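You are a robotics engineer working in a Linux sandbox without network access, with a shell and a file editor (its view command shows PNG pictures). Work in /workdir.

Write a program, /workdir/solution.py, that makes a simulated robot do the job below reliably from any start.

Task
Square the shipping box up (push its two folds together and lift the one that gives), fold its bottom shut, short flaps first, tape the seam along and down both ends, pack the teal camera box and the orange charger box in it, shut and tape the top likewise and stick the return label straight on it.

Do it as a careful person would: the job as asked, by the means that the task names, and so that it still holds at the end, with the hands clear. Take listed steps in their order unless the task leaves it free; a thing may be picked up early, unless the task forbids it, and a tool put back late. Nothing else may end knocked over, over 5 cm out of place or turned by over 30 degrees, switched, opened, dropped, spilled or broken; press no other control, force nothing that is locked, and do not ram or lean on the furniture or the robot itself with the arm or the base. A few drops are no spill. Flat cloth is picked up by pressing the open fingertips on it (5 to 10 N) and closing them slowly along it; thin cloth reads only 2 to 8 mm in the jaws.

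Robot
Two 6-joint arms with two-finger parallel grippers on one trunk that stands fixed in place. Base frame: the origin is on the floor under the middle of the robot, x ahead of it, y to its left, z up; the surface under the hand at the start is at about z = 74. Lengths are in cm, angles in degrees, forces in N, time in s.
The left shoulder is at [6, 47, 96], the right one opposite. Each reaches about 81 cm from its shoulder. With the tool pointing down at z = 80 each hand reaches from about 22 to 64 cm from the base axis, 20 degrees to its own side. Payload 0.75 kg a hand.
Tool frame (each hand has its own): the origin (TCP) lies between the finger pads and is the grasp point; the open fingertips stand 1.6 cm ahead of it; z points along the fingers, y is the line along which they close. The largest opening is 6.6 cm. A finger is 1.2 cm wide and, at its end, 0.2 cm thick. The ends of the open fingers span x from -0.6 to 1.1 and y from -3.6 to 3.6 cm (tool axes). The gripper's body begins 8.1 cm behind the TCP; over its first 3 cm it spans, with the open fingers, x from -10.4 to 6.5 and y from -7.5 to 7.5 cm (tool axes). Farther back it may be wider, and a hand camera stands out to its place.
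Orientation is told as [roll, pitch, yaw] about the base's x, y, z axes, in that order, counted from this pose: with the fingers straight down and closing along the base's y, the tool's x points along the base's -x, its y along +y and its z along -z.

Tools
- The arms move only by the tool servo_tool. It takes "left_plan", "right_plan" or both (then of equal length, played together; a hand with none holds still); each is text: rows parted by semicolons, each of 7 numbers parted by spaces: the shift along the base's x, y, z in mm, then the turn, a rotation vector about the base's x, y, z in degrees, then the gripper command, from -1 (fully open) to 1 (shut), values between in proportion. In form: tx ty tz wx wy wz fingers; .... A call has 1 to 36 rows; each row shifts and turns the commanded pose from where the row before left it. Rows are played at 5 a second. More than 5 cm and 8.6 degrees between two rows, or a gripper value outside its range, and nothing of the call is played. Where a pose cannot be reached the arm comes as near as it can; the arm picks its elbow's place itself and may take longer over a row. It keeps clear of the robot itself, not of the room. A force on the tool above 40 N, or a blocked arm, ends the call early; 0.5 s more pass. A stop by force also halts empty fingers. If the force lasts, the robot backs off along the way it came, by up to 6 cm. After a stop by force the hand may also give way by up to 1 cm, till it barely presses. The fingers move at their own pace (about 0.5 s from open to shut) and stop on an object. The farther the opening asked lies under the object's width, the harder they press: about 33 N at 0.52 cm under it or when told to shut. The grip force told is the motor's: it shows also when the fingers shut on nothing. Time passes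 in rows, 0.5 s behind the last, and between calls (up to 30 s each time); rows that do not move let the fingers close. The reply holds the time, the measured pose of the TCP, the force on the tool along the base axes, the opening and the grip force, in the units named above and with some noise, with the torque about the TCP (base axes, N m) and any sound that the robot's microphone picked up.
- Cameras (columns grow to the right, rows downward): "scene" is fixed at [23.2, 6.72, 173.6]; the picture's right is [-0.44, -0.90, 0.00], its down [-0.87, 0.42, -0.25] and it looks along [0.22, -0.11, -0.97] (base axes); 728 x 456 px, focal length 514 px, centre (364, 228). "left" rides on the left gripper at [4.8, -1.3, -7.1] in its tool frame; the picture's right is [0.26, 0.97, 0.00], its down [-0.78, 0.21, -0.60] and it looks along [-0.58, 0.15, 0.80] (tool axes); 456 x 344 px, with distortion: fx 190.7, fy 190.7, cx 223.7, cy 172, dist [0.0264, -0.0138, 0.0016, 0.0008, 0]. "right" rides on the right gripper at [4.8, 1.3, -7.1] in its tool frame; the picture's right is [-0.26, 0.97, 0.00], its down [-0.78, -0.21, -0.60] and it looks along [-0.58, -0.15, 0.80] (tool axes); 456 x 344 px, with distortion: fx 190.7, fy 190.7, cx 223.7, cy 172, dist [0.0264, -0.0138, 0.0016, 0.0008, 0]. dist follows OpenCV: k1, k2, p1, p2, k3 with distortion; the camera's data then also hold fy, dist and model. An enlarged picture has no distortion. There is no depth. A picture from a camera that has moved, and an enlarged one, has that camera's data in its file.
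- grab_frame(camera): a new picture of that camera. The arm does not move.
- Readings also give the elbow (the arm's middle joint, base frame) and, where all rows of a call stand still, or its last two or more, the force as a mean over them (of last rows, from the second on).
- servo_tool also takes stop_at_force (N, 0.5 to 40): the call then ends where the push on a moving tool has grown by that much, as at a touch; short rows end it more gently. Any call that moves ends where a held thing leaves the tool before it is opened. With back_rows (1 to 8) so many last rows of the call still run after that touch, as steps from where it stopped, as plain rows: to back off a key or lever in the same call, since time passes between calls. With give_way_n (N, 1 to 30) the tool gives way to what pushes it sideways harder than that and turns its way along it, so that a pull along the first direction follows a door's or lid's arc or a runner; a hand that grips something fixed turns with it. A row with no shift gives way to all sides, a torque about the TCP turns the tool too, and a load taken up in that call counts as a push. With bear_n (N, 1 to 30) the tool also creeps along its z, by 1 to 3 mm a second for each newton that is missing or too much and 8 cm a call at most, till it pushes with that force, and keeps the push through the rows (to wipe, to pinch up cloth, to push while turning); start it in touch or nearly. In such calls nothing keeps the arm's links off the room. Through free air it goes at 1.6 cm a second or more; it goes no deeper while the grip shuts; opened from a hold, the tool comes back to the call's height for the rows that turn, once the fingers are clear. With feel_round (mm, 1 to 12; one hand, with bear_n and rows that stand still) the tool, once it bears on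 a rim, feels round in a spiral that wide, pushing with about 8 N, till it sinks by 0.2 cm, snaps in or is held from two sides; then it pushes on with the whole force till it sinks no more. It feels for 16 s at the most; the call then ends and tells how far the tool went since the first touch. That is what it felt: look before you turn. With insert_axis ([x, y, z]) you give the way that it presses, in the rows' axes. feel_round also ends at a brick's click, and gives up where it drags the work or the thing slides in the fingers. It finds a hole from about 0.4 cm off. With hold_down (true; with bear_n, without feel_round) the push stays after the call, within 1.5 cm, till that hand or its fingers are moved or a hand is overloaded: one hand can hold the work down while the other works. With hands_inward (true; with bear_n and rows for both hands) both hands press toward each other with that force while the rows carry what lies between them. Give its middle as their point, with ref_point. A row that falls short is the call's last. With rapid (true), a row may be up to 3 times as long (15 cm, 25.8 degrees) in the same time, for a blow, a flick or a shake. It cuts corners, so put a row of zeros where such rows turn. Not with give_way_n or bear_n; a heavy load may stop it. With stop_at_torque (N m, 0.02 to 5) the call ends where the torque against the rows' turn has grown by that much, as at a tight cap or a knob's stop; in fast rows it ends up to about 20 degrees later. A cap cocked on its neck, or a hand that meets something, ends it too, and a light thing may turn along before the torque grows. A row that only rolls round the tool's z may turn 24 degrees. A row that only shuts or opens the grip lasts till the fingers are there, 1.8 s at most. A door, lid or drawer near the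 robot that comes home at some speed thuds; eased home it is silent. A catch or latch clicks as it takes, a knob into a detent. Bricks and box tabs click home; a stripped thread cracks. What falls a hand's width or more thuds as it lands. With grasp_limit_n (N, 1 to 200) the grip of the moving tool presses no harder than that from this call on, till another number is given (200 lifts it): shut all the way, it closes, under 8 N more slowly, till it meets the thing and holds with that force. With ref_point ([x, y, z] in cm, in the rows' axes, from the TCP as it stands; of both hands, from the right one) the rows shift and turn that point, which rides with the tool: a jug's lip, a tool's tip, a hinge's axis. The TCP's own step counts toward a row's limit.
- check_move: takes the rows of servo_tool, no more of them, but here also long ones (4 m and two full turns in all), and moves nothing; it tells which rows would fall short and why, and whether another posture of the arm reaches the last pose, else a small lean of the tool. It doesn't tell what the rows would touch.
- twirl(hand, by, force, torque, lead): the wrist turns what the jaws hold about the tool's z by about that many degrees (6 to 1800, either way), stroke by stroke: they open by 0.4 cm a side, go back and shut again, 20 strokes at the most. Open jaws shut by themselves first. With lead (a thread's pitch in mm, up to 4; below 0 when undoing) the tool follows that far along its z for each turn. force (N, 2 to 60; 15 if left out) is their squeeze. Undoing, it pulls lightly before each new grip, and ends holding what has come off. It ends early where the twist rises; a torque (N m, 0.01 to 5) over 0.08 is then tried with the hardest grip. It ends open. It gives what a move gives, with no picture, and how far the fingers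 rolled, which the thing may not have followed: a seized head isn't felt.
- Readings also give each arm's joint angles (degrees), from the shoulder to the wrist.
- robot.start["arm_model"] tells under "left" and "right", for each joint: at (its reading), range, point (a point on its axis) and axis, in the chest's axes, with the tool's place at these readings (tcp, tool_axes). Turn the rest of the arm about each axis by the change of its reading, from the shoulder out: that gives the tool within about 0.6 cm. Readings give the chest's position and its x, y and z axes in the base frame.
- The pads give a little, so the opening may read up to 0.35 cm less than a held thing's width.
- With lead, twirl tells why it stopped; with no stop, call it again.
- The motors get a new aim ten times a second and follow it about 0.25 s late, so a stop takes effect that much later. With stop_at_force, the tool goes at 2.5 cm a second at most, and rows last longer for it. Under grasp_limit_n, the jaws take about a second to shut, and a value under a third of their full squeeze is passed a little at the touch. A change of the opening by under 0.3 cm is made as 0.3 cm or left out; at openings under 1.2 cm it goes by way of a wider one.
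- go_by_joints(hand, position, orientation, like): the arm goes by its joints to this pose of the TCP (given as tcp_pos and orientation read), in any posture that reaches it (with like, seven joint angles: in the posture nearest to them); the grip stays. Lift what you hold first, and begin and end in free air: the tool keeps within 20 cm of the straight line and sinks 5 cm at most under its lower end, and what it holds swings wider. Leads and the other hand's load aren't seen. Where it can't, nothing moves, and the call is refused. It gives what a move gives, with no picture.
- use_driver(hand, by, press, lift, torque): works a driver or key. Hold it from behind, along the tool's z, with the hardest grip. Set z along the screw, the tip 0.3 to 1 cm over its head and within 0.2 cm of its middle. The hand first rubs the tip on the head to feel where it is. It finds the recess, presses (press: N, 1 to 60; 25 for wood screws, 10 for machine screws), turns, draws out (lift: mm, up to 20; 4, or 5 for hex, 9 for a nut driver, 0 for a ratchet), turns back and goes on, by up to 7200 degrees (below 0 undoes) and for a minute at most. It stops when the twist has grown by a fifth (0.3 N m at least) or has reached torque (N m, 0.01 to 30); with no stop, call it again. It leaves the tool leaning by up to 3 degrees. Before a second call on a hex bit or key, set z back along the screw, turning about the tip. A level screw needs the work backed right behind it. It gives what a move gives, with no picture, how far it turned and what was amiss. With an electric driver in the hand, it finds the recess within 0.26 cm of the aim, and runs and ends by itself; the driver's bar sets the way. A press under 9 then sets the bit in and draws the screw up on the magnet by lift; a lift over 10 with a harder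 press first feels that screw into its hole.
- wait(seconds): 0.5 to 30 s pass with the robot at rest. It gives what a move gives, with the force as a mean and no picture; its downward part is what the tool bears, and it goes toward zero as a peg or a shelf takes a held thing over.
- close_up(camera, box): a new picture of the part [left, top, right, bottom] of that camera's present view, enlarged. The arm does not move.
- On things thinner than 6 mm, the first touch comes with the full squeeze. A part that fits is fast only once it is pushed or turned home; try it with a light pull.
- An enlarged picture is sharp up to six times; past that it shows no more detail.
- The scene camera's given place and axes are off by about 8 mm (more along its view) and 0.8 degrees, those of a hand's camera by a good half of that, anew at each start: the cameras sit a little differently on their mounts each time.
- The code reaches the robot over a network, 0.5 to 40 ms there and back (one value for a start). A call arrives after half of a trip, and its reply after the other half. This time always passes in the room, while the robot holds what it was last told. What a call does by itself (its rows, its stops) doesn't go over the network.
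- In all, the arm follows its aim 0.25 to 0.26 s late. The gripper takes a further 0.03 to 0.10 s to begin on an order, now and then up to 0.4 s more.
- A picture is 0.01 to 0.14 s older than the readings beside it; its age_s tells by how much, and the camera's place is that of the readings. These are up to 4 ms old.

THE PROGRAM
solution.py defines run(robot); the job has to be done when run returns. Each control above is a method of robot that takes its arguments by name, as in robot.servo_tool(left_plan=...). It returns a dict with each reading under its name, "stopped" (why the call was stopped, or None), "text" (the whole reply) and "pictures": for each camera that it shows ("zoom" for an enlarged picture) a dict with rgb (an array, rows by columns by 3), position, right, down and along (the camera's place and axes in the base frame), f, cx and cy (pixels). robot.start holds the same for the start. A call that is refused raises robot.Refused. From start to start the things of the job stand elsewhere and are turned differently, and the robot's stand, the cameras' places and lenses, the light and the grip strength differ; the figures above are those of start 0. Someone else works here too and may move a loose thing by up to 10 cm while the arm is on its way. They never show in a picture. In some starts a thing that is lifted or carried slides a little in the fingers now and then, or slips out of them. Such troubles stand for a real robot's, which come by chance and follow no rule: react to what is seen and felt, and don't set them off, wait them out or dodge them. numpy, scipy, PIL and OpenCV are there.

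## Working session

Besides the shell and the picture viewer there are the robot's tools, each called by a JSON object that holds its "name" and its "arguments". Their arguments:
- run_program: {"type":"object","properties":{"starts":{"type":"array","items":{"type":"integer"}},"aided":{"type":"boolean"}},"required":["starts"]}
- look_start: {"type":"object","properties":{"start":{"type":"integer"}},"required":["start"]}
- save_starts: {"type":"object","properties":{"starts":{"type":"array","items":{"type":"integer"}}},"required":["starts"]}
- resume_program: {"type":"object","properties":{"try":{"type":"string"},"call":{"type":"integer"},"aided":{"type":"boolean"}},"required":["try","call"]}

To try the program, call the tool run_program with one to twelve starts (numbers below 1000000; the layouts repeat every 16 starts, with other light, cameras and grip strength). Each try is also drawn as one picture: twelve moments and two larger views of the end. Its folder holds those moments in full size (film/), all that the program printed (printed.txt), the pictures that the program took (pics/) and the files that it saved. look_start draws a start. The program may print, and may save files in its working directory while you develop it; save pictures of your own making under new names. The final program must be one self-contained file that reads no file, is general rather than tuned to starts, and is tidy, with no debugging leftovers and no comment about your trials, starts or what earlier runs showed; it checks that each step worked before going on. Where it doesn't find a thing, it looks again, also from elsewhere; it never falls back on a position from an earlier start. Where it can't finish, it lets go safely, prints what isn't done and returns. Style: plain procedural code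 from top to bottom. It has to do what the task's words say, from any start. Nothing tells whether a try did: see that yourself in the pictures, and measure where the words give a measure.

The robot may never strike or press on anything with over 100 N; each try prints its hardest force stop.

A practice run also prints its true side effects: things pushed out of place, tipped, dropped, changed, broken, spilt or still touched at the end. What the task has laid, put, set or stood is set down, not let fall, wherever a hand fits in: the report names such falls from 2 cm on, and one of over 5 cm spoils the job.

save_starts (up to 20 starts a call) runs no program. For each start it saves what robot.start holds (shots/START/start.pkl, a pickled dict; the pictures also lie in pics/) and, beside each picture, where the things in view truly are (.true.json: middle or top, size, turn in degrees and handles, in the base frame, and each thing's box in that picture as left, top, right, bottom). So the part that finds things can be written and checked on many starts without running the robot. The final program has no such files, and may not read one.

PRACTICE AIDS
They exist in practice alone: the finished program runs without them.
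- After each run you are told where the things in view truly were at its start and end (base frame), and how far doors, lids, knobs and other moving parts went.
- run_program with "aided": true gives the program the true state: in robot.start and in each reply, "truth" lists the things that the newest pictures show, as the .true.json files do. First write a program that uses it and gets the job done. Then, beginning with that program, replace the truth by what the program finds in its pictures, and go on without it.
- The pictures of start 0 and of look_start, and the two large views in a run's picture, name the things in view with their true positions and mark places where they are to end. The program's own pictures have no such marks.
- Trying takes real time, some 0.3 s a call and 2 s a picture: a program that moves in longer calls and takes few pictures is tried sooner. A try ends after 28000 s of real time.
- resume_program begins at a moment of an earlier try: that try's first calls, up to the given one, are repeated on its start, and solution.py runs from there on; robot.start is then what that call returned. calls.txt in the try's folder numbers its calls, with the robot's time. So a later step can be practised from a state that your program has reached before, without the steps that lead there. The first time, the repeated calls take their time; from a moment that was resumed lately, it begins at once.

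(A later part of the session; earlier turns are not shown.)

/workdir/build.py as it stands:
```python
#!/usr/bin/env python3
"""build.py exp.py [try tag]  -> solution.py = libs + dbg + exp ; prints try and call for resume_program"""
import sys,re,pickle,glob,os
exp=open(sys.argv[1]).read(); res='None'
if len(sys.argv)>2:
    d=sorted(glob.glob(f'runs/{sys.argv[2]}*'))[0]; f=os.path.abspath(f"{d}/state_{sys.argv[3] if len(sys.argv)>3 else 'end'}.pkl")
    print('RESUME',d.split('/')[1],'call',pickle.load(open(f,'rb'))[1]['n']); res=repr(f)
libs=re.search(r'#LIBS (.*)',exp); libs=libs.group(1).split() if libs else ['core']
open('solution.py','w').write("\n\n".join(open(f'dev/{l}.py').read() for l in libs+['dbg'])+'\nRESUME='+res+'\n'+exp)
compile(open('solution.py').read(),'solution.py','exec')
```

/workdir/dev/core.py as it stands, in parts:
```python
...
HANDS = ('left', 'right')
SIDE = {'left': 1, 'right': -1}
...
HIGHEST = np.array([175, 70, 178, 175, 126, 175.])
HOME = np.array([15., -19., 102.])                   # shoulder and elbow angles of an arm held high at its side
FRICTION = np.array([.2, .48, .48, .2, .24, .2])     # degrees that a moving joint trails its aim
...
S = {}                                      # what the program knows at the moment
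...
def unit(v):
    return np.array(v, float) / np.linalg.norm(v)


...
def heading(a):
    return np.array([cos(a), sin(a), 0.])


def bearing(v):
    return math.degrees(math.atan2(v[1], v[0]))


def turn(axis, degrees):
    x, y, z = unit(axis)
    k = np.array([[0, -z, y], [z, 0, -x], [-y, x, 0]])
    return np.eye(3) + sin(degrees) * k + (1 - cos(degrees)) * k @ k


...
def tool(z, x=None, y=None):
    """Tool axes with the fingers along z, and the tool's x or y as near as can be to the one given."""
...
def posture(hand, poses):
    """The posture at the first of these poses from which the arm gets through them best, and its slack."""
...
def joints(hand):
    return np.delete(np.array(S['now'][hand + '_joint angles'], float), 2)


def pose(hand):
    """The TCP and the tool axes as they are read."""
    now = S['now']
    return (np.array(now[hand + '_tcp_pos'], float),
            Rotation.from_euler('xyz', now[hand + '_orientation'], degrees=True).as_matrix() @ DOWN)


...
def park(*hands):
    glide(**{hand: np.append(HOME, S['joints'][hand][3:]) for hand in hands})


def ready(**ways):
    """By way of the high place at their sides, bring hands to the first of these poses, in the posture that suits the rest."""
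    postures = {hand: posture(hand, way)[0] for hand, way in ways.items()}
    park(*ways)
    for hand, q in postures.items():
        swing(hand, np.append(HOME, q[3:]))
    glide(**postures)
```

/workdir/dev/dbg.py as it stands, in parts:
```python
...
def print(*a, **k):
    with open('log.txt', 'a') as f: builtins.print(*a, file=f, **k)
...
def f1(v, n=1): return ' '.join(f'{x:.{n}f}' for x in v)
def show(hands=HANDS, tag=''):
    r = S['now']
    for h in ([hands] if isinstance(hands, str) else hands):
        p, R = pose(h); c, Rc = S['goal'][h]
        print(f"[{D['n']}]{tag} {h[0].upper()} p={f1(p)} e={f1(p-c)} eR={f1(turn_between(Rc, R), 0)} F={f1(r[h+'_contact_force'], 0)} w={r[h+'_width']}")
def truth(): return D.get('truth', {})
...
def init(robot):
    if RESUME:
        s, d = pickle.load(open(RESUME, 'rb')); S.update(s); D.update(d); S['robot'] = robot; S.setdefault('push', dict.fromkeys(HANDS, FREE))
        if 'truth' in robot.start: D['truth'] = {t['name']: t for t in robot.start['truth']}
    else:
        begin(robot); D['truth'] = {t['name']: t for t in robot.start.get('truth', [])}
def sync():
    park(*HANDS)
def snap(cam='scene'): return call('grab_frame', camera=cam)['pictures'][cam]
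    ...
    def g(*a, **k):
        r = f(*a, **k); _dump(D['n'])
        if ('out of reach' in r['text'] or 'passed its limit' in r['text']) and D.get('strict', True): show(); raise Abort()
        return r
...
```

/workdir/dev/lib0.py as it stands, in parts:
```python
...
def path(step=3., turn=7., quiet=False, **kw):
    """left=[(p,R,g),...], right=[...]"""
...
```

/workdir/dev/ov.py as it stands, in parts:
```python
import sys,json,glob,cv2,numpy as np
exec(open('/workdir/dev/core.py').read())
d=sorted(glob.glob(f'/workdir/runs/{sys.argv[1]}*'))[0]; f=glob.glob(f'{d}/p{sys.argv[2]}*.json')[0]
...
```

View /workdir/pics/m.png

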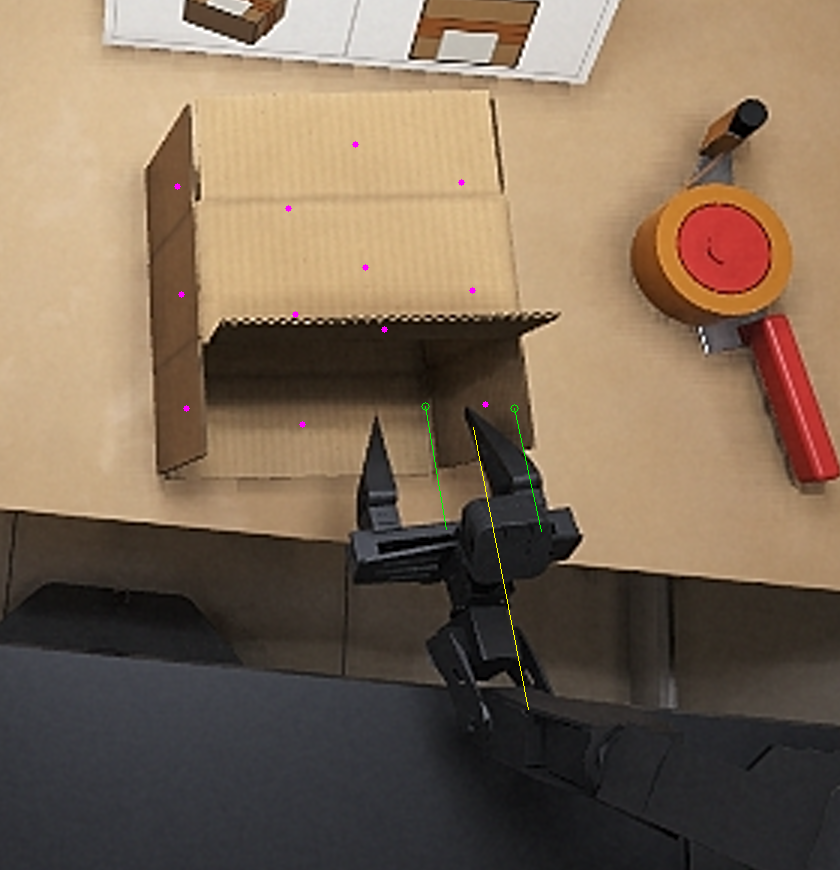

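```bash
cd /workdir && ls shots/3/pics dev; python3 - <<'E'
import json
for c in ('right','left'):
    T=json.load(open(f'shots/3/pics/000_{c}.true.json'))
    print(c, type(T)); 
    for t in (T if isinstance(T,list) else T['things'])[:6]: print(t)
print(open('shots/3/pics/000_right.json').read())
import pickle
s=pickle.load(open('shots/3/start.pkl','rb')); print(s['arm_model']['right'])
E
```

```text
dev:
core.py
dbg.py
e1.py
e10.py
e11.py
e12.py
e13.py
e14.py
e15.py
e16.py
e17.py
e18.py
e19.py
e2.py
e20.py
e21.py
e3.py
e4.py
e5.py
e6.py
e7.py
e8.py
e9.py
lib0.py
ov.py
steps.py
stub.py
sub.py
t_fit.py
t_fk.py
t_lay.py
t_stiff.py
t_top.py

shots/3/pics:
000_left.json
000_left.png
000_left.true.json
000_right.json
000_right.png
000_right.true.json
000_scene.json
000_scene.png
000_scene.true.json
right <class 'dict'>
{'name': 'shipping box', 'centre': [41.5, 0.0, 74.2], 'size': [22.0, 10.1, 0.4], 'yaw': -70.0, 'tilt': 0, 'foot_top_z': [74.0, 74.3]}
{'name': 'teal camera box', 'centre': [47.2, 26.9, 76.1], 'size': [11.5, 5.0, 4.2], 'yaw': -158.0, 'tilt': 0, 'foot_top_z': [74.0, 78.2], 'box': [422, 33, 463, 120]}
{'name': 'shipping box inside', 'top': [37.3, -1.5, 82.3], 'size': [20.8, 14.8], 'yaw': -70.0}
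{'name': 'orange charger box', 'centre': [33.0, 24.6, 75.7], 'size': [9.0, 5.0, 3.4], 'yaw': 14.0, 'tilt': 0, 'foot_top_z': [74.0, 77.4], 'box': [441, -6, 459, 14]}
{'name': 'return label', 'centre': [61.4, 30.5, 81.5], 'size': [7.6, 11.4, 0.0], 'yaw': -112.0, 'tilt': 0, 'foot_top_z': [81.4, 81.6]}
{'name': 'shipping box left bottom flap', 'centre': [32.3, -0.1, 74.8], 'handles': [[30.1, -3.6, 74.9]], 'moves': 'turns', 'axis': [0.34, -0.94, 0.03], 'pivot': [36.1, 1.2, 74.8], 'now': 0.0, 'shut_open': [90.0, 0.0], 'box': [188, -10, 323, 80]}
left <class 'dict'>
{'name': 'shipping box', 'centre': [41.5, 0.0, 74.2], 'size': [22.0, 10.1, 0.4], 'yaw': -70.0, 'tilt': 0, 'foot_top_z': [74.0, 74.3], 'box': [44, 18, 161, 86]}
{'name': 'teal camera box', 'centre': [47.2, 26.9, 76.1], 'size': [11.5, 5.0, 4.2], 'yaw': -158.0, 'tilt': 0, 'foot_top_z': [74.0, 78.2], 'box': [211, 97, 241, 158]}
{'name': 'shipping box inside', 'top': [37.3, -1.5, 82.3], 'size': [20.8, 14.8], 'yaw': -70.0}
{'name': 'orange charger box', 'centre': [33.0, 24.6, 75.7], 'size': [9.0, 5.0, 3.4], 'yaw': 14.0, 'tilt': 0, 'foot_top_z': [74.0, 77.4], 'box': [222, 15, 256, 81]}
{'name': 'return label', 'centre': [61.4, 30.5, 81.5], 'size': [7.6, 11.4, 0.0], 'yaw': -112.0, 'tilt': 0, 'foot_top_z': [81.4, 81.6], 'box': [200, 173, 254, 214]}
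{'name': 'shipping box left bottom flap', 'centre': [32.3, -0.1, 74.8], 'handles': [[30.1, -3.6, 74.9]], 'moves': 'turns', 'axis': [0.34, -0.94, 0.03], 'pivot': [36.1, 1.2, 74.8], 'now': 0.0, 'shut_open': [90.0, 0.0], 'box': [26, -10, 140, 32]}
{"position": [30.28, -2.11, 107.85], "right": [0.2504, 0.968, -0.0145], "down": [0.7838, -0.1939, 0.5899], "along": [0.5683, -0.1591, -0.8074], "f": 190.7, "cx": 223.7, "cy": 172.0, "fy": 190.7, "dist": [0.0264, -0.0138, 0.0016, 0.0008, 0], "model": "radial", "age_s": 0.018}
{'at': [56.25, 37.36, 0.0, 44.26, 0.18, 99.4, 55.93], 'range': [[-175.0, 175.0], [-104.0, 70.0], [0.0, 0.0], [2.0, 178.0], [-175.0, 175.0], [-105.0, 126.0], [-175.0, 175.0]], 'point': [[6.0, -47.0, -4.8], [6.0, -47.0, 0.0], [6.0, -47.0, 0.0], [18.74, -27.93, 20.23], [29.74, -11.48, 23.15], [35.23, -3.25, 24.61], [35.1, -3.39, 14.13]], 'axis': [[0.0, 0.0, 1.0], [-0.8315, 0.5556, 0.0], [0.0, 0.0, 0.0], [-0.8315, 0.5556, 0.0], [0.5497, 0.8226, 0.1458], [-0.8317, 0.5552, 0.0032], [-0.0125, -0.0131, -0.9998]], 'slides': [False, False, False, False, False, False, False], 'tcp': [34.99, -3.51, 4.63], 'tool_axes': [[-0.9999, -0.0053, 0.0118], [-0.0054, 0.9999, -0.013], [-0.0117, -0.013, -0.9998]]}
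```

```bash
cd /workdir && cat > dev/truecam.py <<'E'
import json,numpy as np,itertools
from scipy.optimize import least_squares
from scipy.spatial.transform import Rotation as Rot
CORN=np.array(list(itertools.product((-.5,.5),repeat=3)))
def corners(t):
    if 'size' in t and 'centre' in t and t.get('tilt',0)==0 and 'gun' not in t['name']:
        return np.array(t['centre'])+Rot.from_euler('z',t['yaw'],degrees=True).apply(CORN*t['size'])
def proj(J,P,x=np.zeros(6),distort=True):
    R=Rot.from_rotvec(x[3:],degrees=True).as_matrix()@np.array([J['right'],J['down'],J['along']]).T
    q=(P-(np.array(J['position'])+x[:3]))@R; a,b=q[:,0]/q[:,2],q[:,1]/q[:,2]
    if 'dist' in J and distort:
        k1,k2,p1,p2,k3=J['dist']; r=a*a+b*b; g=1+k1*r+k2*r*r
        a,b=a*g+2*p1*a*b+p2*(r+2*a*a),b*g+p1*(r+2*b*b)+2*p2*a*b
    return np.column_stack([a*J['f']+J['cx'],b*J.get('fy',J['f'])+J['cy']])
def items(J,T):
    W,H=2*J['cx'],2*J['cy']
    return [(corners(t),np.array(t['box']),t['name']) for t in T if 'box' in t and corners(t) is not None and t['box'][0]>5 and t['box'][1]>5 and t['box'][2]<W-5 and t['box'][3]<H-5]
def fit(J,T,distort=True):
    I=items(J,T)
    if len(I)<2: return None,None,len(I)
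    def res(x):
        r=[]
        for P,b,_ in I:
            p=proj(J,P,x,distort); r+=list(np.r_[p.min(0),p.max(0)]-b)
        return np.r_[r,x[:3]*.1,x[3:]*.02]
    s=least_squares(res,np.zeros(6),loss='soft_l1'); return s.x,s.fun[:-6],len(I)
if __name__=='__main__':
    np.set_printoptions(precision=2,suppress=True,linewidth=200)
    for k in range(16):
        for c in ('scene','left'):
            J=json.load(open(f'shots/{k}/pics/000_{c}.json')); T=json.load(open(f'shots/{k}/pics/000_{c}.true.json'))['things']
            x,r,n=fit(J,T)
            if x is not None: print(k,c,n,x,np.std(r).round(2),np.abs(r).max().round(1))
E
python3 dev/truecam.py
```

```text
0 scene 4 [-0.12 -1.38  1.    0.48  0.35  0.76] 6.58 23.0
0 left 5 [ 0.69  4.91  0.63 -9.88  3.56  3.01] 3.51 10.6
1 scene 4 [ 4.1   5.81  2.17 -2.88  2.83 -0.39] 1.47 4.4
1 left 4 [ 1.02 -0.78  1.29  0.08  4.42 -0.63] 1.02 3.6
2 scene 5 [-2.65 12.31  2.08 -6.67 -0.2  -1.82] 3.65 12.9
2 left 5 [ 0.01  4.58  0.59 -9.48 -0.97  2.21] 1.93 5.7
3 scene 4 [-4.16  8.89  1.28 -5.43 -2.23 -0.19] 4.18 9.7
3 left 5 [-1.33  5.41 -0.36 -8.39 -3.52  0.32] 1.83 5.5
4 scene 4 [ 3.62  5.9   3.21 -3.71  2.26 -0.84] 13.49 50.7
4 left 5 [ -1.58  10.12  -1.78 -17.72  -6.26  -6.62] 16.17 65.8
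5 scene 4 [ 1.62  0.55  0.55 -0.17  1.16 -0.34] 1.27 4.9
5 left 4 [ 0.47 -0.97  0.07  1.7  -0.82  0.67] 0.62 2.0
6 scene 4 [12.   -0.47  6.37 -0.85  7.47  0.67] 10.2 24.0
6 left 5 [-1.45 -1.    0.35  0.07  0.07 -3.49] 24.15 106.1
7 scene 3 [ 1.42  0.3  -0.43  0.21 -0.14 -0.56] 0.32 0.8
7 left 3 [ 0.01  0.4  -0.73 -0.3  -0.37 -0.55] 0.35 0.6
8 scene 5 [-2.32 -1.29  0.72  1.09 -0.17 -0.06] 4.81 15.1
8 left 5 [ 1.13  4.8   0.56 -5.34 -1.04  0.89] 2.16 6.4
9 scene 4 [-4.52  7.9   0.92 -4.3  -3.64 -0.81] 9.16 23.9
9 left 3 [ 0.27  1.09  1.11  0.5   0.99 -1.23] 1.68 4.2
10 scene 4 [ 1.8  -1.61  1.45  0.83  1.04  1.21] 4.96 19.7
10 left 3 [-0.47 -1.71  0.72 -0.99  0.15  1.08] 2.57 7.9
11 scene 4 [ 2.5   0.77  1.26 -0.16  1.5   0.41] 1.89 5.9
11 left 4 [-0.11 -1.19  0.82  2.79 -1.3  -0.37] 0.9 3.3
12 scene 5 [ -4.67  23.31 -19.36 -13.07  -5.78  -2.71] 11.88 40.4
12 left 5 [ -3.07  18.78  -4.34 -27.58  -4.21  -3.63] 9.11 28.7
13 scene 4 [-0.15  2.94  0.25 -1.93  0.03 -0.52] 2.37 6.9
13 left 4 [ 0.18  1.63  0.32 -2.12  5.44  0.64] 1.1 4.1
14 scene 3 [ 66.49 -24.39 -59.42  34.78  18.22  30.57] 4.44 11.1
14 left 5 [ -0.01  16.48  -2.37 -21.17  -3.62  -7.41] 9.56 32.6
15 scene 4 [-1.13  2.53 -1.53 -0.69 -0.22  0.4 ] 2.15 6.1
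15 left 5 [ -2.55   7.73  -0.84 -12.39  -4.14  -5.98] 5.66 23.1
```

```bash
cd /workdir && python3 - <<'E'
import sys; sys.path.insert(0,'dev')
from truecam import *
np.set_printoptions(precision=0,suppress=True,linewidth=200)
for k in (0,3,4,6):
    J=json.load(open(f'shots/{k}/pics/000_scene.json')); T=json.load(open(f'shots/{k}/pics/000_scene.true.json'))['things']
    for P,b,n in items(J,T):
        p=proj(J,P); print(k,n[:12],np.r_[p.min(0),p.max(0)]-b,end=' | ')
    print()
print([ (t['name'],t.get('box')) for t in T])
E
```

```text
0 teal camera  [3. 3. 2. 1.] | 0 orange charg [ 1. -9.  3.  4.] | 0 return label [1. 2. 3. 5.] | 0 label feeder [-0.  1.  5. 26.] | 
3 teal camera  [ 1. -1.  7. 10.] | 3 orange charg [ 4. -1.  3. -1.] | 3 return label [-8. -1.  4.  9.] | 3 label feeder [ 1. -2.  4.  3.] | 
4 teal camera  [ -8. -53.  17.  -1.] | 4 orange charg [ 2. -1.  3. -0.] | 4 return label [ 3. -3.  3. -0.] | 4 label feeder [ 3. -3.  5. 11.] | 
6 teal camera  [ 5. -6. 30. 23.] | 6 orange charg [-10. -19.   4.  -2.] | 6 return label [ 5. -5. 14. -6.] | 6 label feeder [ 5. -6. 15. -2.] | 
[('teal camera box', [259, 258, 282, 292]), ('shipping box inside', None), ('orange charger box', [342, 280, 377, 313]), ('return label', [231, 180, 276, 243]), ('shipping box front bottom flap', [362, 207, 466, 259]), ('shipping box back bottom flap', [432, 183, 537, 241]), ('shipping box left bottom flap', [360, 205, 439, 257]), ('shipping box back wall', [416, 143, 525, 207]), ('shipping box left wall', [348, 167, 429, 224]), ('shipping box front top flap', [341, 136, 418, 181]), ('shipping box back top flap', [408, 125, 508, 165]), ('shipping box left top flap', [341, 136, 416, 184]), ('shipping box leaflet', [241, 0, 457, 168]), ('label feeder', [217, 166, 286, 242]), ('red tape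 gun', [519, 38, 609, 155])]
```

```bash
cd /workdir && cat > dev/e22.py <<'E'
#LIBS core stub steps
def exp(robot):
    init(robot); sync(); snap()
    T=truth(); tg=(np.array(T['shipping box']['centre'])+T['teal camera box']['centre'])/2
    rng=np.random.default_rng(5)
    for k in range(14):
        W={}
        for h in HANDS:
            s=SIDE[h]; C=tool([-.58,.15*s,.8],x=[.26*s,.97,0])
            for _ in range(3000):
                eye=np.array([rng.uniform(18,55),s*rng.uniform(-5,35),rng.uniform(95,112)]); d=unit(tg+rng.normal(0,4,3)*[1,1,0]-eye)
                R=turn(d,rng.uniform(0,360))@tool(d,y=Z)@C.T; p=eye-R@[4.8,-1.3*s,-7.1]
                pts=np.array([p+R@q for q in ([-10.4,0,-8],[6.5,0,-8],[0,7.5,-8],[0,-7.5,-8],[0,3.6,1.6],[0,-3.6,1.6],[0,0,-20])])
                q,sl=posture(h,[(p,R)])
                if sl>10 and pts[:,2].min()>88 and pts[:,0].max()<54 and pts[:,0].min()>12 and np.linalg.norm(eye-tg)<42 and abs(q[4])>15 and R[2,2]<0: break
            ready(**{h:[(p,R)]}); snap(h); show(h); print(h,f1(joints(h),0)); park(h)
E
python3 build.py dev/e22.py && python3 dry.py 3 | grep -v tips; python3 dry.py 7 | grep '!!'
```

```text
left 10 14 108 66 54 72
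right 40 45 40 44 90 27
left 39 12 97 -0 80 -23
right 49 34 57 41 70 58
left 55 13 94 -37 79 -60
right 70 27 108 27 -32 113
left 63 1 118 -67 61 -57
right 30 18 113 104 62 31
left 63 33 68 -43 83 -129
right 55 13 119 -142 18 14
left 81 22 89 -37 62 144
right 68 19 89 -3 57 23
left 44 -14 135 -11 42 -2
right 50 11 125 124 40 -20
left 74 49 59 -70 91 -109
right 40 31 70 20 88 -57
left 80 19 110 -51 83 0
right 68 15 92 -62 40 -84
left 65 -1 124 -27 24 143
right 68 23 90 -44 51 -27
left 29 11 101 21 41 125
right 45 33 60 -2 73 -65
left 39 7 100 -15 59 -86
right 48 28 63 -13 54 -116
left 24 41 69 41 99 43
right 44 29 68 22 83 -18
left 63 2 122 93 -35 107
right 75 48 51 -46 83 -48

dry t= 231
```

{"name": "run_program", "arguments": {"starts": [3,7,2,10], "aided": true}}

```text
start 3: the program ran to its end; ended at 246 s after 114 calls; force stops 0; side effects: none; picture: runs/043_start3/film.png
truly, at the start (base frame, cm): shipping box middle [41.5, 0.0, 74.2], turned -70.0 degrees; teal camera box middle [47.2, 26.9, 76.1], turned -158.0 degrees; shipping box inside top [37.3, -1.5, 82.3], turned -70.0 degrees; orange charger box middle [33.0, 24.6, 75.7], turned 14.0 degrees; return label middle [61.4, 30.5, 81.5], turned -112.0 degrees; shipping box left bottom flap middle [32.3, -0.1, 74.8], turned to 0.0 degrees (shut 90.0, open 0.0); shipping box front bottom flap middle [32.9, -3.1, 74.2], turned to 0.0 degrees (shut 90.0, open 0.0); shipping box left wall middle [40.5, 2.8, 74.8], turned to 2.0 degrees (shut 90.0, open 0.0); shipping box back bottom flap middle [38.3, -18.2, 75.1], turned to 0.0 degrees (shut 90.0, open 0.0); shipping box back wall middle [46.9, -15.1, 75.1], turned to 178.0 degrees (shut 90.0, open 0.0); shipping box left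 top flap middle [48.7, 5.8, 74.8], turned to 0.0 degrees (shut 90.0, open 0.0); shipping box front top flap middle [50.1, 3.0, 74.2], turned to 0.0 degrees (shut 90.0, open 0.0); shipping box back top flap middle [55.5, -12.0, 75.1], turned to 0.0 degrees (shut 90.0, open 0.0); label feeder middle [63.8, 29.5, 77.7], turned -112.0 degrees
truly, at the end (base frame, cm): shipping box middle [41.5, 0.0, 74.2], turned -70.0 degrees; teal camera box middle [47.2, 26.9, 76.1], turned -158.0 degrees; shipping box inside top [37.3, -1.5, 82.3], turned -70.0 degrees; orange charger box middle [33.0, 24.6, 75.7], turned 14.0 degrees; return label middle [61.4, 30.5, 81.5], turned -112.0 degrees; red tape gun middle [49.7, -45.2, 76.9], turned 17.0 degrees
truly, parts that move: shipping box left bottom flap turns from 90 (shut) to 0 (open) degrees: 0 at the start, 0 to 0 on the way, 0 at the end; shipping box front bottom flap turns from 90 (shut) to 0 (open) degrees: 0 at the start, 0 to 0 on the way, 0 at the end; shipping box left wall turns from 90 (shut) to 0 (open) degrees: 2 at the start, 2 to 2 on the way, 2 at the end; shipping box back bottom flap turns from 90 (shut) to 0 (open) degrees: 0 at the start, 0 to 0 on the way, 0 at the end; shipping box back wall turns from 90 (shut) to 0 (open) degrees: 178 at the start, 178 to 178 on the way, 178 at the end; shipping box left top flap turns from 90 (shut) to 0 (open) degrees: 0 at the start, 0 to 0 on the way, 0 at the end; shipping box front top flap turns from 90 (shut) to 0 (open) degrees: 0 at the start, 0 to 0 on the way, 0 at the end; shipping box back top flap turns from 90 (shut) to 0 (open) degrees: 0 at the start, 0 to 0 on the way, 0 at the end

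start 7: the program ran to its end; ended at 3 s after 2 calls; force stops 0; side effects: none; picture: runs/043_start7/film.png
truly, at the start (base frame, cm): teal camera box middle [46.8, 18.8, 76.1], turned -142.0 degrees; shipping box inside top [47.1, -15.0, 82.3], turned -86.0 degrees; orange charger box middle [34.4, 9.1, 75.7], turned -115.0 degrees; return label middle [61.4, 13.7, 81.5], turned -108.0 degrees; shipping box front bottom flap middle [42.4, -15.3, 74.2], turned to 0.0 degrees (shut 90.0, open 0.0); shipping box left bottom flap middle [42.6, -12.3, 74.8], turned to 0.0 degrees (shut 90.0, open 0.0); shipping box back bottom flap middle [43.7, -31.3, 75.1], turned to 0.0 degrees (shut 90.0, open 0.0); shipping box left wall middle [51.3, -11.6, 74.8], turned to 2.0 degrees (shut 90.0, open 0.0); shipping box back wall middle [52.8, -30.6, 75.1], turned to 178.0 degrees (shut 90.0, open 0.0); shipping box left top flap middle [60.0, -10.9, 74.8], turned to 0.0 degrees (shut 90.0, open 0.0); shipping box front top flap middle [60.6, -13.9, 74.2], turned to 0.0 degrees (shut 90.0, open 0.0); shipping box back top flap middle [61.9, -29.9, 75.1], turned to 0.0 degrees (shut 90.0, open 0.0); red tape gun middle [49.4, -52.8, 76.9], turned 5.0 degrees
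truly, at the end (base frame, cm): teal camera box middle [46.8, 18.8, 76.1], turned -142.0 degrees; shipping box inside top [47.1, -15.0, 82.3], turned -86.0 degrees; orange charger box middle [34.4, 9.1, 75.7], turned -115.0 degrees; return label middle [61.4, 13.7, 81.5], turned -108.0 degrees; shipping box back bottom flap middle [43.7, -31.3, 75.1], turned to 0.0 degrees (shut 90.0, open 0.0); red tape gun middle [49.4, -52.8, 76.9], turned 5.0 degrees; shipping box back wall middle [52.8, -30.6, 75.1], turned to 178.0 degrees (shut 90.0, open 0.0); shipping box front bottom flap middle [42.4, -15.3, 74.2], turned to 0.0 degrees (shut 90.0, open 0.0)
truly, parts that move: shipping box front bottom flap turns from 90 (shut) to 0 (open) degrees: 0 at the start, 0 to 0 on the way, 0 at the end; shipping box left bottom flap turns from 90 (shut) to 0 (open) degrees: 0 at the start, 0 to 0 on the way, 0 at the end; shipping box back bottom flap turns from 90 (shut) to 0 (open) degrees: 0 at the start, 0 to 0 on the way, 0 at the end; shipping box left wall turns from 90 (shut) to 0 (open) degrees: 2 at the start, 2 to 2 on the way, 2 at the end; shipping box back wall turns from 90 (shut) to 0 (open) degrees: 178 at the start, 178 to 178 on the way, 178 at the end; shipping box left top flap turns from 90 (shut) to 0 (open) degrees: 0 at the start, 0 to 0 on the way, 0 at the end; shipping box front top flap turns from 90 (shut) to 0 (open) degrees: 0 at the start, 0 to 0 on the way, 0 at the end; shipping box back top flap turns from 90 (shut) to 0 (open) degrees: 0 at the start, 0 to 0 on the way, 0 at the end

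start 2: the program ran to its end; ended at 250 s after 114 calls; force stops 0; side effects: none; picture: runs/043_start2/film.png
truly, at the start (base frame, cm): shipping box middle [46.9, -13.6, 74.2], turned -74.0 degrees; teal camera box middle [41.2, 13.5, 76.1], turned 98.0 degrees; shipping box inside top [42.6, -14.8, 82.3], turned -74.0 degrees; orange charger box middle [32.4, 10.2, 75.7], turned 99.0 degrees; return label middle [51.9, 14.9, 81.5], turned -114.0 degrees; shipping box front bottom flap middle [38.1, -16.1, 74.2], turned to 0.0 degrees (shut 90.0, open 0.0); shipping box left bottom flap middle [37.7, -13.1, 74.8], turned to 0.0 degrees (shut 90.0, open 0.0); shipping box back bottom flap middle [42.5, -31.5, 75.1], turned to 0.0 degrees (shut 90.0, open 0.0); shipping box left wall middle [46.1, -10.7, 74.8], turned to 2.0 degrees (shut 90.0, open 0.0); shipping box back wall middle [51.3, -28.9, 75.1], turned to 178.0 degrees (shut 90.0, open 0.0); shipping box left top flap middle [54.5, -8.2, 74.8], turned to 0.0 degrees (shut 90.0, open 0.0); shipping box front top flap middle [55.7, -11.0, 74.2], turned to 0.0 degrees (shut 90.0, open 0.0); shipping box back top flap middle [60.1, -26.4, 75.1], turned to 0.0 degrees (shut 90.0, open 0.0); label feeder middle [54.2, 13.9, 77.7], turned -114.0 degrees
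truly, at the end (base frame, cm): shipping box middle [46.9, -13.6, 74.2], turned -74.0 degrees; teal camera box middle [41.2, 13.5, 76.1], turned 98.0 degrees; shipping box inside top [42.6, -14.8, 82.3], turned -74.0 degrees; orange charger box middle [32.4, 10.2, 75.7], turned 99.0 degrees; return label middle [51.9, 14.9, 81.5], turned -114.0 degrees; red tape gun middle [48.0, -60.4, 76.9], turned -7.0 degrees; shipping box back bottom flap middle [42.5, -31.5, 75.1], turned to 0.0 degrees (shut 90.0, open 0.0)
truly, parts that move: shipping box front bottom flap turns from 90 (shut) to 0 (open) degrees: 0 at the start, 0 to 0 on the way, 0 at the end; shipping box left bottom flap turns from 90 (shut) to 0 (open) degrees: 0 at the start, 0 to 0 on the way, 0 at the end; shipping box back bottom flap turns from 90 (shut) to 0 (open) degrees: 0 at the start, 0 to 0 on the way, 0 at the end; shipping box left wall turns from 90 (shut) to 0 (open) degrees: 2 at the start, 2 to 2 on the way, 2 at the end; shipping box back wall turns from 90 (shut) to 0 (open) degrees: 178 at the start, 178 to 178 on the way, 178 at the end; shipping box left top flap turns from 90 (shut) to 0 (open) degrees: 0 at the start, 0 to 0 on the way, 0 at the end; shipping box front top flap turns from 90 (shut) to 0 (open) degrees: 0 at the start, 0 to 0 on the way, 0 at the end; shipping box back top flap turns from 90 (shut) to 0 (open) degrees: 0 at the start, 0 to 0 on the way, 0 at the end

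start 10: the program ran to its end; ended at 244 s after 114 calls; force stops 0; side effects: none; picture: runs/043_start10/film.png
truly, at the start (base frame, cm): shipping box middle [36.6, -3.7, 74.2], turned -82.0 degrees; teal camera box middle [41.8, 31.0, 76.1], turned -112.0 degrees; shipping box inside top [32.2, -4.3, 82.3], turned -82.0 degrees; orange charger box middle [32.7, 27.7, 75.7], turned -89.0 degrees; return label middle [57.7, 27.4, 81.5], turned -110.0 degrees; shipping box left wall middle [36.2, -0.7, 74.8], turned to 2.0 degrees (shut 90.0, open 0.0); shipping box left bottom flap middle [27.5, -1.9, 74.8], turned to 0.0 degrees (shut 90.0, open 0.0); shipping box front bottom flap middle [27.5, -4.9, 74.2], turned to 0.0 degrees (shut 90.0, open 0.0); shipping box back wall middle [38.8, -19.5, 75.1], turned to 178.0 degrees (shut 90.0, open 0.0); shipping box back bottom flap middle [29.7, -20.8, 75.1], turned to 0.0 degrees (shut 90.0, open 0.0); shipping box left top flap middle [44.8, 0.5, 74.8], turned to 0.0 degrees (shut 90.0, open 0.0); shipping box front top flap middle [45.6, -2.5, 74.2], turned to 0.0 degrees (shut 90.0, open 0.0); shipping box back top flap middle [47.8, -18.3, 75.1], turned to 0.0 degrees (shut 90.0, open 0.0); label feeder middle [60.2, 26.5, 77.7], turned -110.0 degrees; shipping box leaflet middle [70.0, -5.6, 87.3], turned -94.0 degrees; red tape gun middle [43.5, -44.0, 76.9], turned 10.0 degrees
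truly, at the end (base frame, cm): shipping box middle [36.6, -3.7, 74.2], turned -82.0 degrees; teal camera box middle [41.8, 31.0, 76.1], turned -112.0 degrees; shipping box inside top [32.2, -4.3, 82.3], turned -82.0 degrees; orange charger box middle [32.7, 27.7, 75.7], turned -89.0 degrees; return label middle [57.7, 27.4, 81.5], turned -110.0 degrees
truly, parts that move: shipping box left wall turns from 90 (shut) to 0 (open) degrees: 2 at the start, 2 to 2 on the way, 2 at the end; shipping box left bottom flap turns from 90 (shut) to 0 (open) degrees: 0 at the start, 0 to 0 on the way, 0 at the end; shipping box front bottom flap turns from 90 (shut) to 0 (open) degrees: 0 at the start, 0 to 0 on the way, 0 at the end; shipping box back wall turns from 90 (shut) to 0 (open) degrees: 178 at the start, 178 to 178 on the way, 178 at the end; shipping box back bottom flap turns from 90 (shut) to 0 (open) degrees: 0 at the start, 0 to 0 on the way, 0 at the end; shipping box left top flap turns from 90 (shut) to 0 (open) degrees: 0 at the start, 0 to 0 on the way, 0 at the end; shipping box front top flap turns from 90 (shut) to 0 (open) degrees: 0 at the start, 0 to 0 on the way, 0 at the end; shipping box back top flap turns from 90 (shut) to 0 (open) degrees: 0 at the start, 0 to 0 on the way, 0 at the end
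```

```bash
cd /workdir && cat > dev/t_cal.py <<'E'
import sys,glob,re; sys.path.insert(0,'dev')
from truecam import *
import truecam
exec(open('dev/core.py').read())
np.set_printoptions(precision=2,suppress=True,linewidth=200)
S['shoulder']={'right':np.array([6,-47,96.]),'left':np.array([6,47,96.])}
SZ={'left wall':(16,9.4),'back wall':(22,10.1),'left bottom flap':(15.6,8),'left top flap':(15.6,8),'back bottom flap':(21.8,8),'back top flap':(21.8,8)}
_c=truecam.corners
def corners2(t):
    n=t['name'].replace('shipping box ','')
    if n in SZ:
        yaw=bearing(t['axis']) if 'flap' in n else bearing(t['axis'])+90
        return np.array(t['centre'])+Rot.from_euler('z',yaw,degrees=True).apply(CORN*[*SZ[n],.35])
    if n in('shipping box','leaflet') or 'gun' in n: return None
    return _c(t)
truecam.corners=corners2
def load(d):
    out=[]
    for f in sorted(glob.glob(d+'/p*_[lr].json')):
        J=json.load(open(f)); h='left' if f.endswith('l.json') else 'right'
        I=items(J,J['truth'])
        if len(I)<4: continue
        def res(x):
            r=[]
            for P,b,_ in I:
                p=proj(J,P,x); r+=list(np.r_[p.min(0),p.max(0)]-b)
            return np.r_[r]
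        s=least_squares(res,np.zeros(6),loss='soft_l1',f_scale=2); s=least_squares(res,s.x,loss='cauchy',f_scale=.8)
        good=(np.abs(s.fun)<1.3).sum()
        S['now']=J['now']; p,R=pose(h); dR=Rot.from_rotvec(s.x[3:],degrees=True).as_matrix()
        tcp=np.array(J['position'])+s.x[:3]+dR@(p-J['position'])
        out.append(dict(h=h,q=joints(h),p=p,R=R,dp=tcp-p,dr=s.x[3:],good=good,n=len(s.fun),J=J,I=I,f=f))
    return out
if __name__=='__main__':
    for o in sorted(load(sys.argv[1]),key=lambda o:o['h']): print(o['h'][0],o['q'].round(),'dp',o['dp'].round(1),'dr',o['dr'].round(1),'tool',(o['R'].T@o['dp']).round(1),(o['R'].T@o['dr']).round(1),o['good'],o['n'])
E
python3 dev/t_cal.py runs/043_start3
```

```text
(no output)
```

```bash
cd /workdir && ls runs/043_start3 | grep ^p | head -8; python3 - <<'E'
import json,glob
f=sorted(glob.glob('runs/043_start3/p*_l.json'))[1]
J=json.load(open(f)); print([(t['name'],t.get('box')) for t in J['truth']])
E
./m 043_start3 5 0.55 'p0[0-6]*_[lr]'
```

```text
p002_s.json
p002_s.png
p005_l.json
p005_l.png
p009_r.json
p009_r.png
p013_l.json
p013_l.png
[('shipping box', None), ('teal camera box', None), ('shipping box inside', None), ('orange charger box', None), ('return label', None), ('shipping box left wall', None), ('shipping box left top flap', None), ('shipping box left bottom flap', None), ('shipping box front top flap', None), ('shipping box front bottom flap', None), ('label feeder', None), ('shipping box back bottom flap', None), ('shipping box back wall', None)]
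```

View /workdir/pics/m.png

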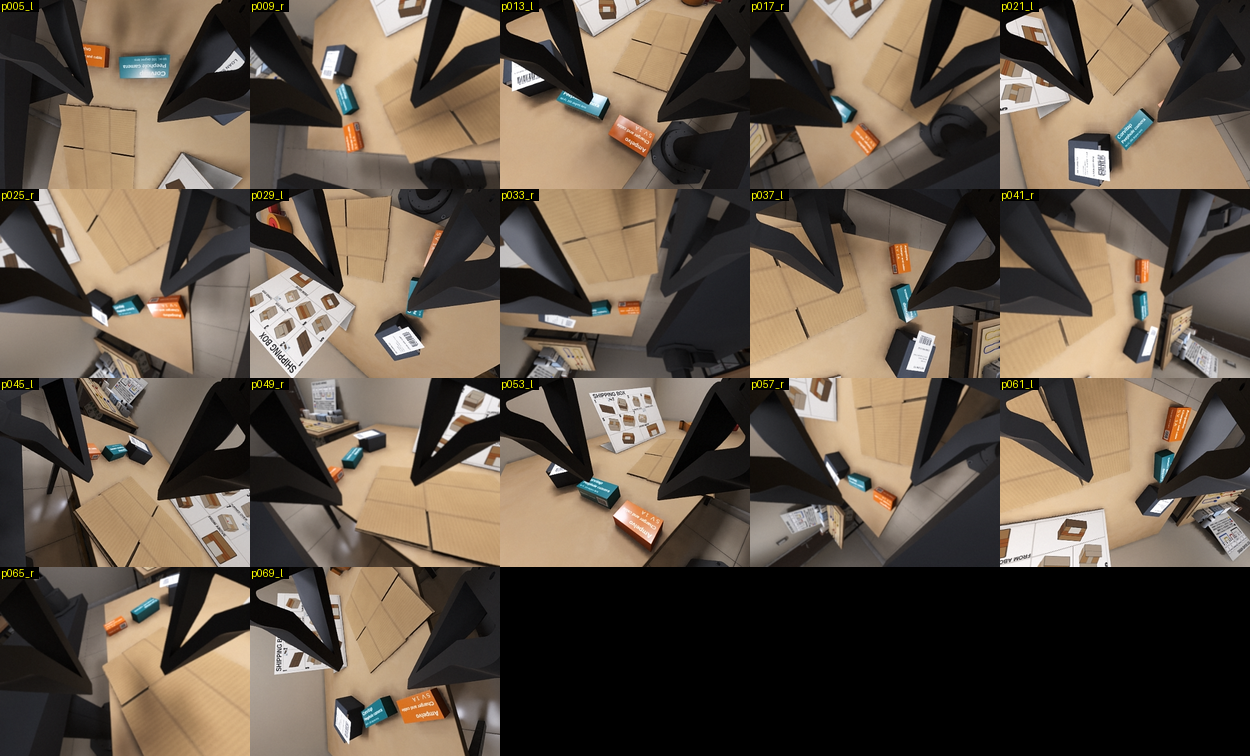

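```bash
cd /workdir && cat > dev/t_cal.py <<'E'
import sys,glob,re,json,itertools,pickle
exec(open('/workdir/dev/core.py').read())
from scipy.optimize import least_squares
Rot=Rotation
np.set_printoptions(precision=2,suppress=True,linewidth=200)
S['shoulder']={'right':np.array([6,-47,96.]),'left':np.array([6,47,96.])}
def proj(J,P,x=np.zeros(6)):
    R=Rot.from_rotvec(x[3:],degrees=True).as_matrix()@np.array([J['right'],J['down'],J['along']]).T
    q=(P-(np.array(J['position'])+x[:3]))@R; z=np.maximum(q[:,2],1); a,b=q[:,0]/z,q[:,1]/z
    if 'dist' in J:
        k1,k2,p1,p2,k3=J['dist']; r=np.minimum(a*a+b*b,3); g=1+k1*r+k2*r*r
        a,b=a*g+2*p1*a*b+p2*(r+2*a*a),b*g+p1*(r+2*b*b)+2*p2*a*b
    return np.column_stack([a*J['f']+J['cx'],b*J.get('fy',J['f'])+J['cy']])
def cuboid(t,eye):
    R=turn(Z,t['yaw']); c=np.array(t['centre']); h=np.array(t['size'])/2; e=R.T@(eye-c); out=[]
    for i in range(3):
        j,k=(i+1)%3,(i+2)%3
        for s1 in(1,-1):
            for s2 in(1,-1):
                if (e[j]*s1>h[j])!=(e[k]*s2>h[k]) or (e[j]*s1>h[j] and 'feeder' not in t['name']):
                    p=np.zeros(3); p[j]=s1*h[j]; p[k]=s2*h[k]; d=np.eye(3)[i]*h[i]; out.append((c+R@(p-d),c+R@(p+d)))
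    return out
def model(T,eye):
    segs=[]
    for n in('teal camera box','orange charger box'): segs+=cuboid(T[n],eye)
    t=T['return label']; R=turn(Z,t['yaw']); P=[np.array(t['centre'])+R@[a*3.8,b*5.7,0] for a,b in((1,1),(1,-1),(-1,-1),(-1,1))]; segs+=[(P[i],P[(i+1)%4]) for i in range(4)]
    t=T['shipping box']; u=-heading(t['yaw']); v=np.cross(u,Z); c=np.array([*t['centre'][:2],74])
    q=lambda a,b,z:c+a*u+b*v+z*Z
    for s in(1,-1):
        segs+=[(q(-5,s*5.3,1.2),q(-5,s*12.5,1.2)),(q(-26.8,s*13.1,1),q(-5.3,s*13.1,1.2))]
    segs+=[(q(11.2,-12.7,.6),q(11.2,12.7,.6)),(q(-27.1,-12.7,.8),q(-27.1,12.7,.8))]
    A=[];Dv=[]
    for a,b in segs:
        n=max(1,int(np.linalg.norm(b-a)/2.2))
        for k in range(n): A.append(a+(b-a)*(k+.5)/n); Dv.append((b-a)/n*.4)
    return np.array(A),np.array(Dv)
def fitpic(J,im,mask,A,Dv,x0):
    lab=cv2.cvtColor(im,cv2.COLOR_BGR2LAB).astype(np.float32)
    def grad(sig):
        b=cv2.GaussianBlur(lab,(0,0),sig); return cv2.Sobel(b,-1,1,0)/8*sig,cv2.Sobel(b,-1,0,1)/8*sig
    AA=np.vstack([A-Dv*.7,A,A+Dv*.7]); DD=np.vstack([Dv]*3)
    def score(x,g):
        p=proj(J,AA,x); t=proj(J,AA+DD*.1,x)-p; t/=np.linalg.norm(t,axis=1,keepdims=True)+1e-9
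        m=lambda a:cv2.remap(a,p[:,:1].astype(np.float32)-.5,p[:,1:].astype(np.float32)-.5,cv2.INTER_LINEAR)[:,0]
        gn=np.linalg.norm(m(g[0])*-t[:,1:]+m(g[1])*t[:,:1],axis=1); w=m(mask)
        return -(np.sqrt(gn+1)*w+(1-w)*1.6).mean()
    G={s:grad(s) for s in(4,2,1)}
    eye=np.array(J['position']); tg=A.mean(0)-eye
    def un(y): return np.r_[y[:3],y[3:]+np.degrees(np.cross(y[:3],tg)/(tg@tg))]
    rs=[np.r_[x0[:3],x0[3:]+[a,b,c]] for a in range(-8,9,2) for b in range(-8,9,2) for c in range(-8,9,4)]
    rs=sorted(rs,key=lambda x:score(x,G[4]))[:3]; out=[]
    for x in rs:
        for s,d in((4,1.),(2,.5),(1,.25)):
            r=optimize.minimize(lambda y:score(x+un(y),G[s]),np.zeros(6),method='Nelder-Mead',options=dict(initial_simplex=np.vstack([np.zeros(6),np.eye(6)*d]),xatol=.02,fatol=1e-3,maxfev=300)); x=x+un(r.x)
        out.append((r.fun,x))
    return min(out,key=lambda o:o[0])
def load(d):
    out=[]; T={}
    for f in glob.glob(d+'/p*.json'): T.update({t['name']:t for t in json.load(open(f))['truth']})
    for h in HANDS:
        fs=sorted(glob.glob(d+f'/p*_{h[0]}.json')); ims=[cv2.imread(f[:-5]+'.png') for f in fs]
        mask=cv2.erode((np.max(ims,axis=(0,3))>135).astype(np.uint8),np.ones((11,11))).astype(np.float32)
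        for f,im in zip(fs,ims):
            J=json.load(open(f)); A,Dv=model(T,np.array(J['position'])); sc,x=fitpic(J,im,mask,A,Dv,np.zeros(6))
            S['now']=J['now']; p,R=pose(h); dR=Rot.from_rotvec(x[3:],degrees=True).as_matrix()
            tcp=np.array(J['position'])+x[:3]+dR@(p-J['position'])
            out.append(dict(h=h,q=joints(h),p=p,R=R,dp=tcp-p,dr=x[3:],x=x,sc=sc,J=J,f=f))
            for a,b in zip(proj(J,A-Dv,x),proj(J,A+Dv,x)): cv2.line(im,tuple(a.astype(int)),tuple(b.astype(int)),(0,255,0),1)
            cv2.imwrite(f[:-5].replace('/p','/o')+'.png',im)
    return out
if __name__=='__main__':
    O=load(sys.argv[1]); pickle.dump(O,open(sys.argv[1]+'/cal.pkl','wb'))
    for o in O: print(o['h'][0],o['q'].round(),'dp',o['dp'].round(1),'dr',o['dr'].round(1),'tool',(o['R'].T@o['dp']).round(1),(o['R'].T@o['dr']).round(1),round(o['sc'],2))
E
time python3 dev/t_cal.py runs/043_start3; ./m 043_start3 5 0.6 'o0[0-8]*_[lr]'
```

```text
l [ 10.  14. 109.  66.  54.  71.] dp [ 0.3 -0.4 -0.2] dr [ 2.4  0.8 -0.2] tool [ 0.1 -0.2  0.5] [-0.4 -2.5 -0.1] -2.97
l [ 39.  12.  98.  -0.  80. -23.] dp [ 0.1 -0.1  0.6] dr [ 0.9 -0.   0. ] tool [-0.   0.  -0.6] [-0.4  0.8 -0.2] -3.29
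l [ 55.  13.  95. -37.  79. -60.] dp [0.2 0.1 0.6] dr [ 0.1 -0.8 -0.2] tool [ 0.5  0.2 -0.3] [-0.6  0.5 -0.1] -3.5
l [ 63.   1. 118. -67.  61. -57.] dp [0.1 0.2 0.4] dr [-0.9 -1.  -0.8] tool [ 0.4 -0.1 -0.1] [-1.4  0.5 -0.4] -3.38
l [  63.   34.   69.  -43.   82. -129.] dp [ 0.3 -0.1  0.9] dr [-0.  -1.7 -0.2] tool [ 0.7 -0.4 -0.5] [ 0.6  1.5 -0.4] -3.66
l [ 81.  22.  91. -36.  61. 144.] dp [-0.3 -1.   0.7] dr [-0.6 -1.8 -0.6] tool [ 0.7 -0.8 -0.6] [ 1.9 -0.5  0.4] -3.56
l [ 44. -14. 135. -11.  42.  -2.] dp [-0.3 -0.1  0.2] dr [-0.1 -0.6 -0.8] tool [ 0.  -0.2 -0.3] [-0.2 -0.6  0.8] -3.26
l [  74.   50.   59.  -70.   91. -109.] dp [ 0.1 -0.7  0.8] dr [ 0.2 -1.3 -0.3] tool [ 1.   0.1 -0.4] [ 0.5  1.3 -0.2] -3.11
l [ 80.  20. 110. -51.  83.   0.] dp [-0.1 -0.5  0.5] dr [-0.7 -0.8 -0.9] tool [-0.1  0.4 -0.5] [-1.1 -0.7 -0.4] -4.12
l [ 65.  -0. 124. -27.  24. 143.] dp [ 0.  -0.8  0.7] dr [-0.1 -0.9 -0.5] tool [ 0.7 -0.8 -0.2] [ 0.7 -0.   0.7] -3.77
l [ 29.  11. 102.  21.  41. 125.] dp [ 0.5 -0.   0.2] dr [ 1.  -0.4  0.1] tool [ 0.2 -0.5  0. ] [ 0.7 -0.8  0.3] -2.94
l [ 38.   7. 101. -15.  59. -86.] dp [-0.8  0.2  0.2] dr [ 1.1 -2.9 -0.6] tool [-0.3 -0.7 -0.5] [-1.6  2.6  0.8] -3.18
l [24. 42. 70. 41. 99. 43.] dp [ 0.2 -0.5 -0. ] dr [ 2.1 -0.4  0.5] tool [-0.  -0.5  0.1] [-0.9 -1.4 -1.5] -2.5
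l [ 63.   2. 123.  92. -35. 108.] dp [ 0.6 -0.2  0.8] dr [0.5 0.1 0.1] tool [ 1.  -0.   0.1] [ 0.3 -0.3  0.3] -2.85
r [41. 45. 41. 44. 90. 26.] dp [ 0.4  0.2 -1.4] dr [-5.5 -2.   1.1] tool [-0.8 -0.8  1. ] [ 6.  -0.2  0.4] -3.39
r [49. 34. 58. 41. 70. 58.] dp [-0.3 -0.4 -1.5] dr [-4.  -3.4  1.4] tool [-0.4 -1.2  0.9] [ 3.7 -3.3 -2.2] -2.69
r [ 70.  27. 108.  27. -32. 113.] dp [-2.3  1.5 -0.1] dr [-1.3 -2.1  5.6] tool [ 1.9 -1.9 -0.1] [ 3.1  3.6 -3.9] -3.36
r [ 30.  19. 113. 104.  62.  30.] dp [-1.6  0.7 -1.2] dr [-3.9  0.3  6.4] tool [-0.6 -1.9  0.9] [ 7.2 -1.9 -0.8] -3.01
r [  55.   13.  119. -141.   18.   12.] dp [-0.9  1.8  0.7] dr [-2.2 -2.1  5.5] tool [-0.8 -2.   0.1] [ 2.5 -2.4 -5.2] -3.46
r [68. 19. 90. -2. 56. 23.] dp [0.8 0.1 0.3] dr [-2.2 -3.8  2.6] tool [-0.6 -0.5 -0.2] [ 3.4 -0.8 -3.7] -3.44
r [ 50.  11. 125. 124.  40. -19.] dp [-2.4  0.5 -0.8] dr [-2.  -1.9  5.6] tool [ 1.6 -1.9  0.5] [ 4.1  3.  -3.6] -3.22
r [ 40.  31.  71.  20.  88. -57.] dp [ 1.  -0.4  0.4] dr [-6.3 -2.   2.8] tool [ 0.3 -0.8 -0.7] [ 1.2  7.  -0.8] -3.32
r [ 68.  16.  92. -62.  40. -84.] dp [0.2 0.9 0.9] dr [-1.1 -3.1  3. ] tool [ 0.8 -1.  -0. ] [ 1.9  1.8 -3.5] -3.47
r [ 68.  24.  90. -44.  51. -27.] dp [0.  0.9 0.8] dr [-1.1 -4.   3. ] tool [-0.6 -0.9 -0.5] [ 3.7  0.7 -3.5] -3.07
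r [ 46.  33.  61.  -2.  74. -65.] dp [ 0.7  0.  -0.2] dr [-3.9 -2.6  1.3] tool [ 0.2 -0.6  0.3] [ 0.9  4.2 -2.3] -3.26
r [  48.   29.   64.  -13.   54. -116.] dp [-1.2  0.9 -0.3] dr [-4.  -4.1 -0. ] tool [-1.4 -0.6 -0.1] [-2.3  4.2 -3.1] -3.05
r [ 44.  29.  70.  22.  82. -18.] dp [ 0.7 -0.2 -0.5] dr [-5.1 -2.4  2.1] tool [-0.1 -0.9  0.2] [ 4.6  3.7 -1.3] -3.22
r [ 76.  49.  52. -46.  83. -49.] dp [0.1 1.  1.2] dr [-0.8 -4.9  1.7] tool [ 0.1 -1.2 -1. ] [ 4.   3.2 -1. ] -3.06
real	0m10.091s
user	0m10.061s
sys	0m0.152s
```

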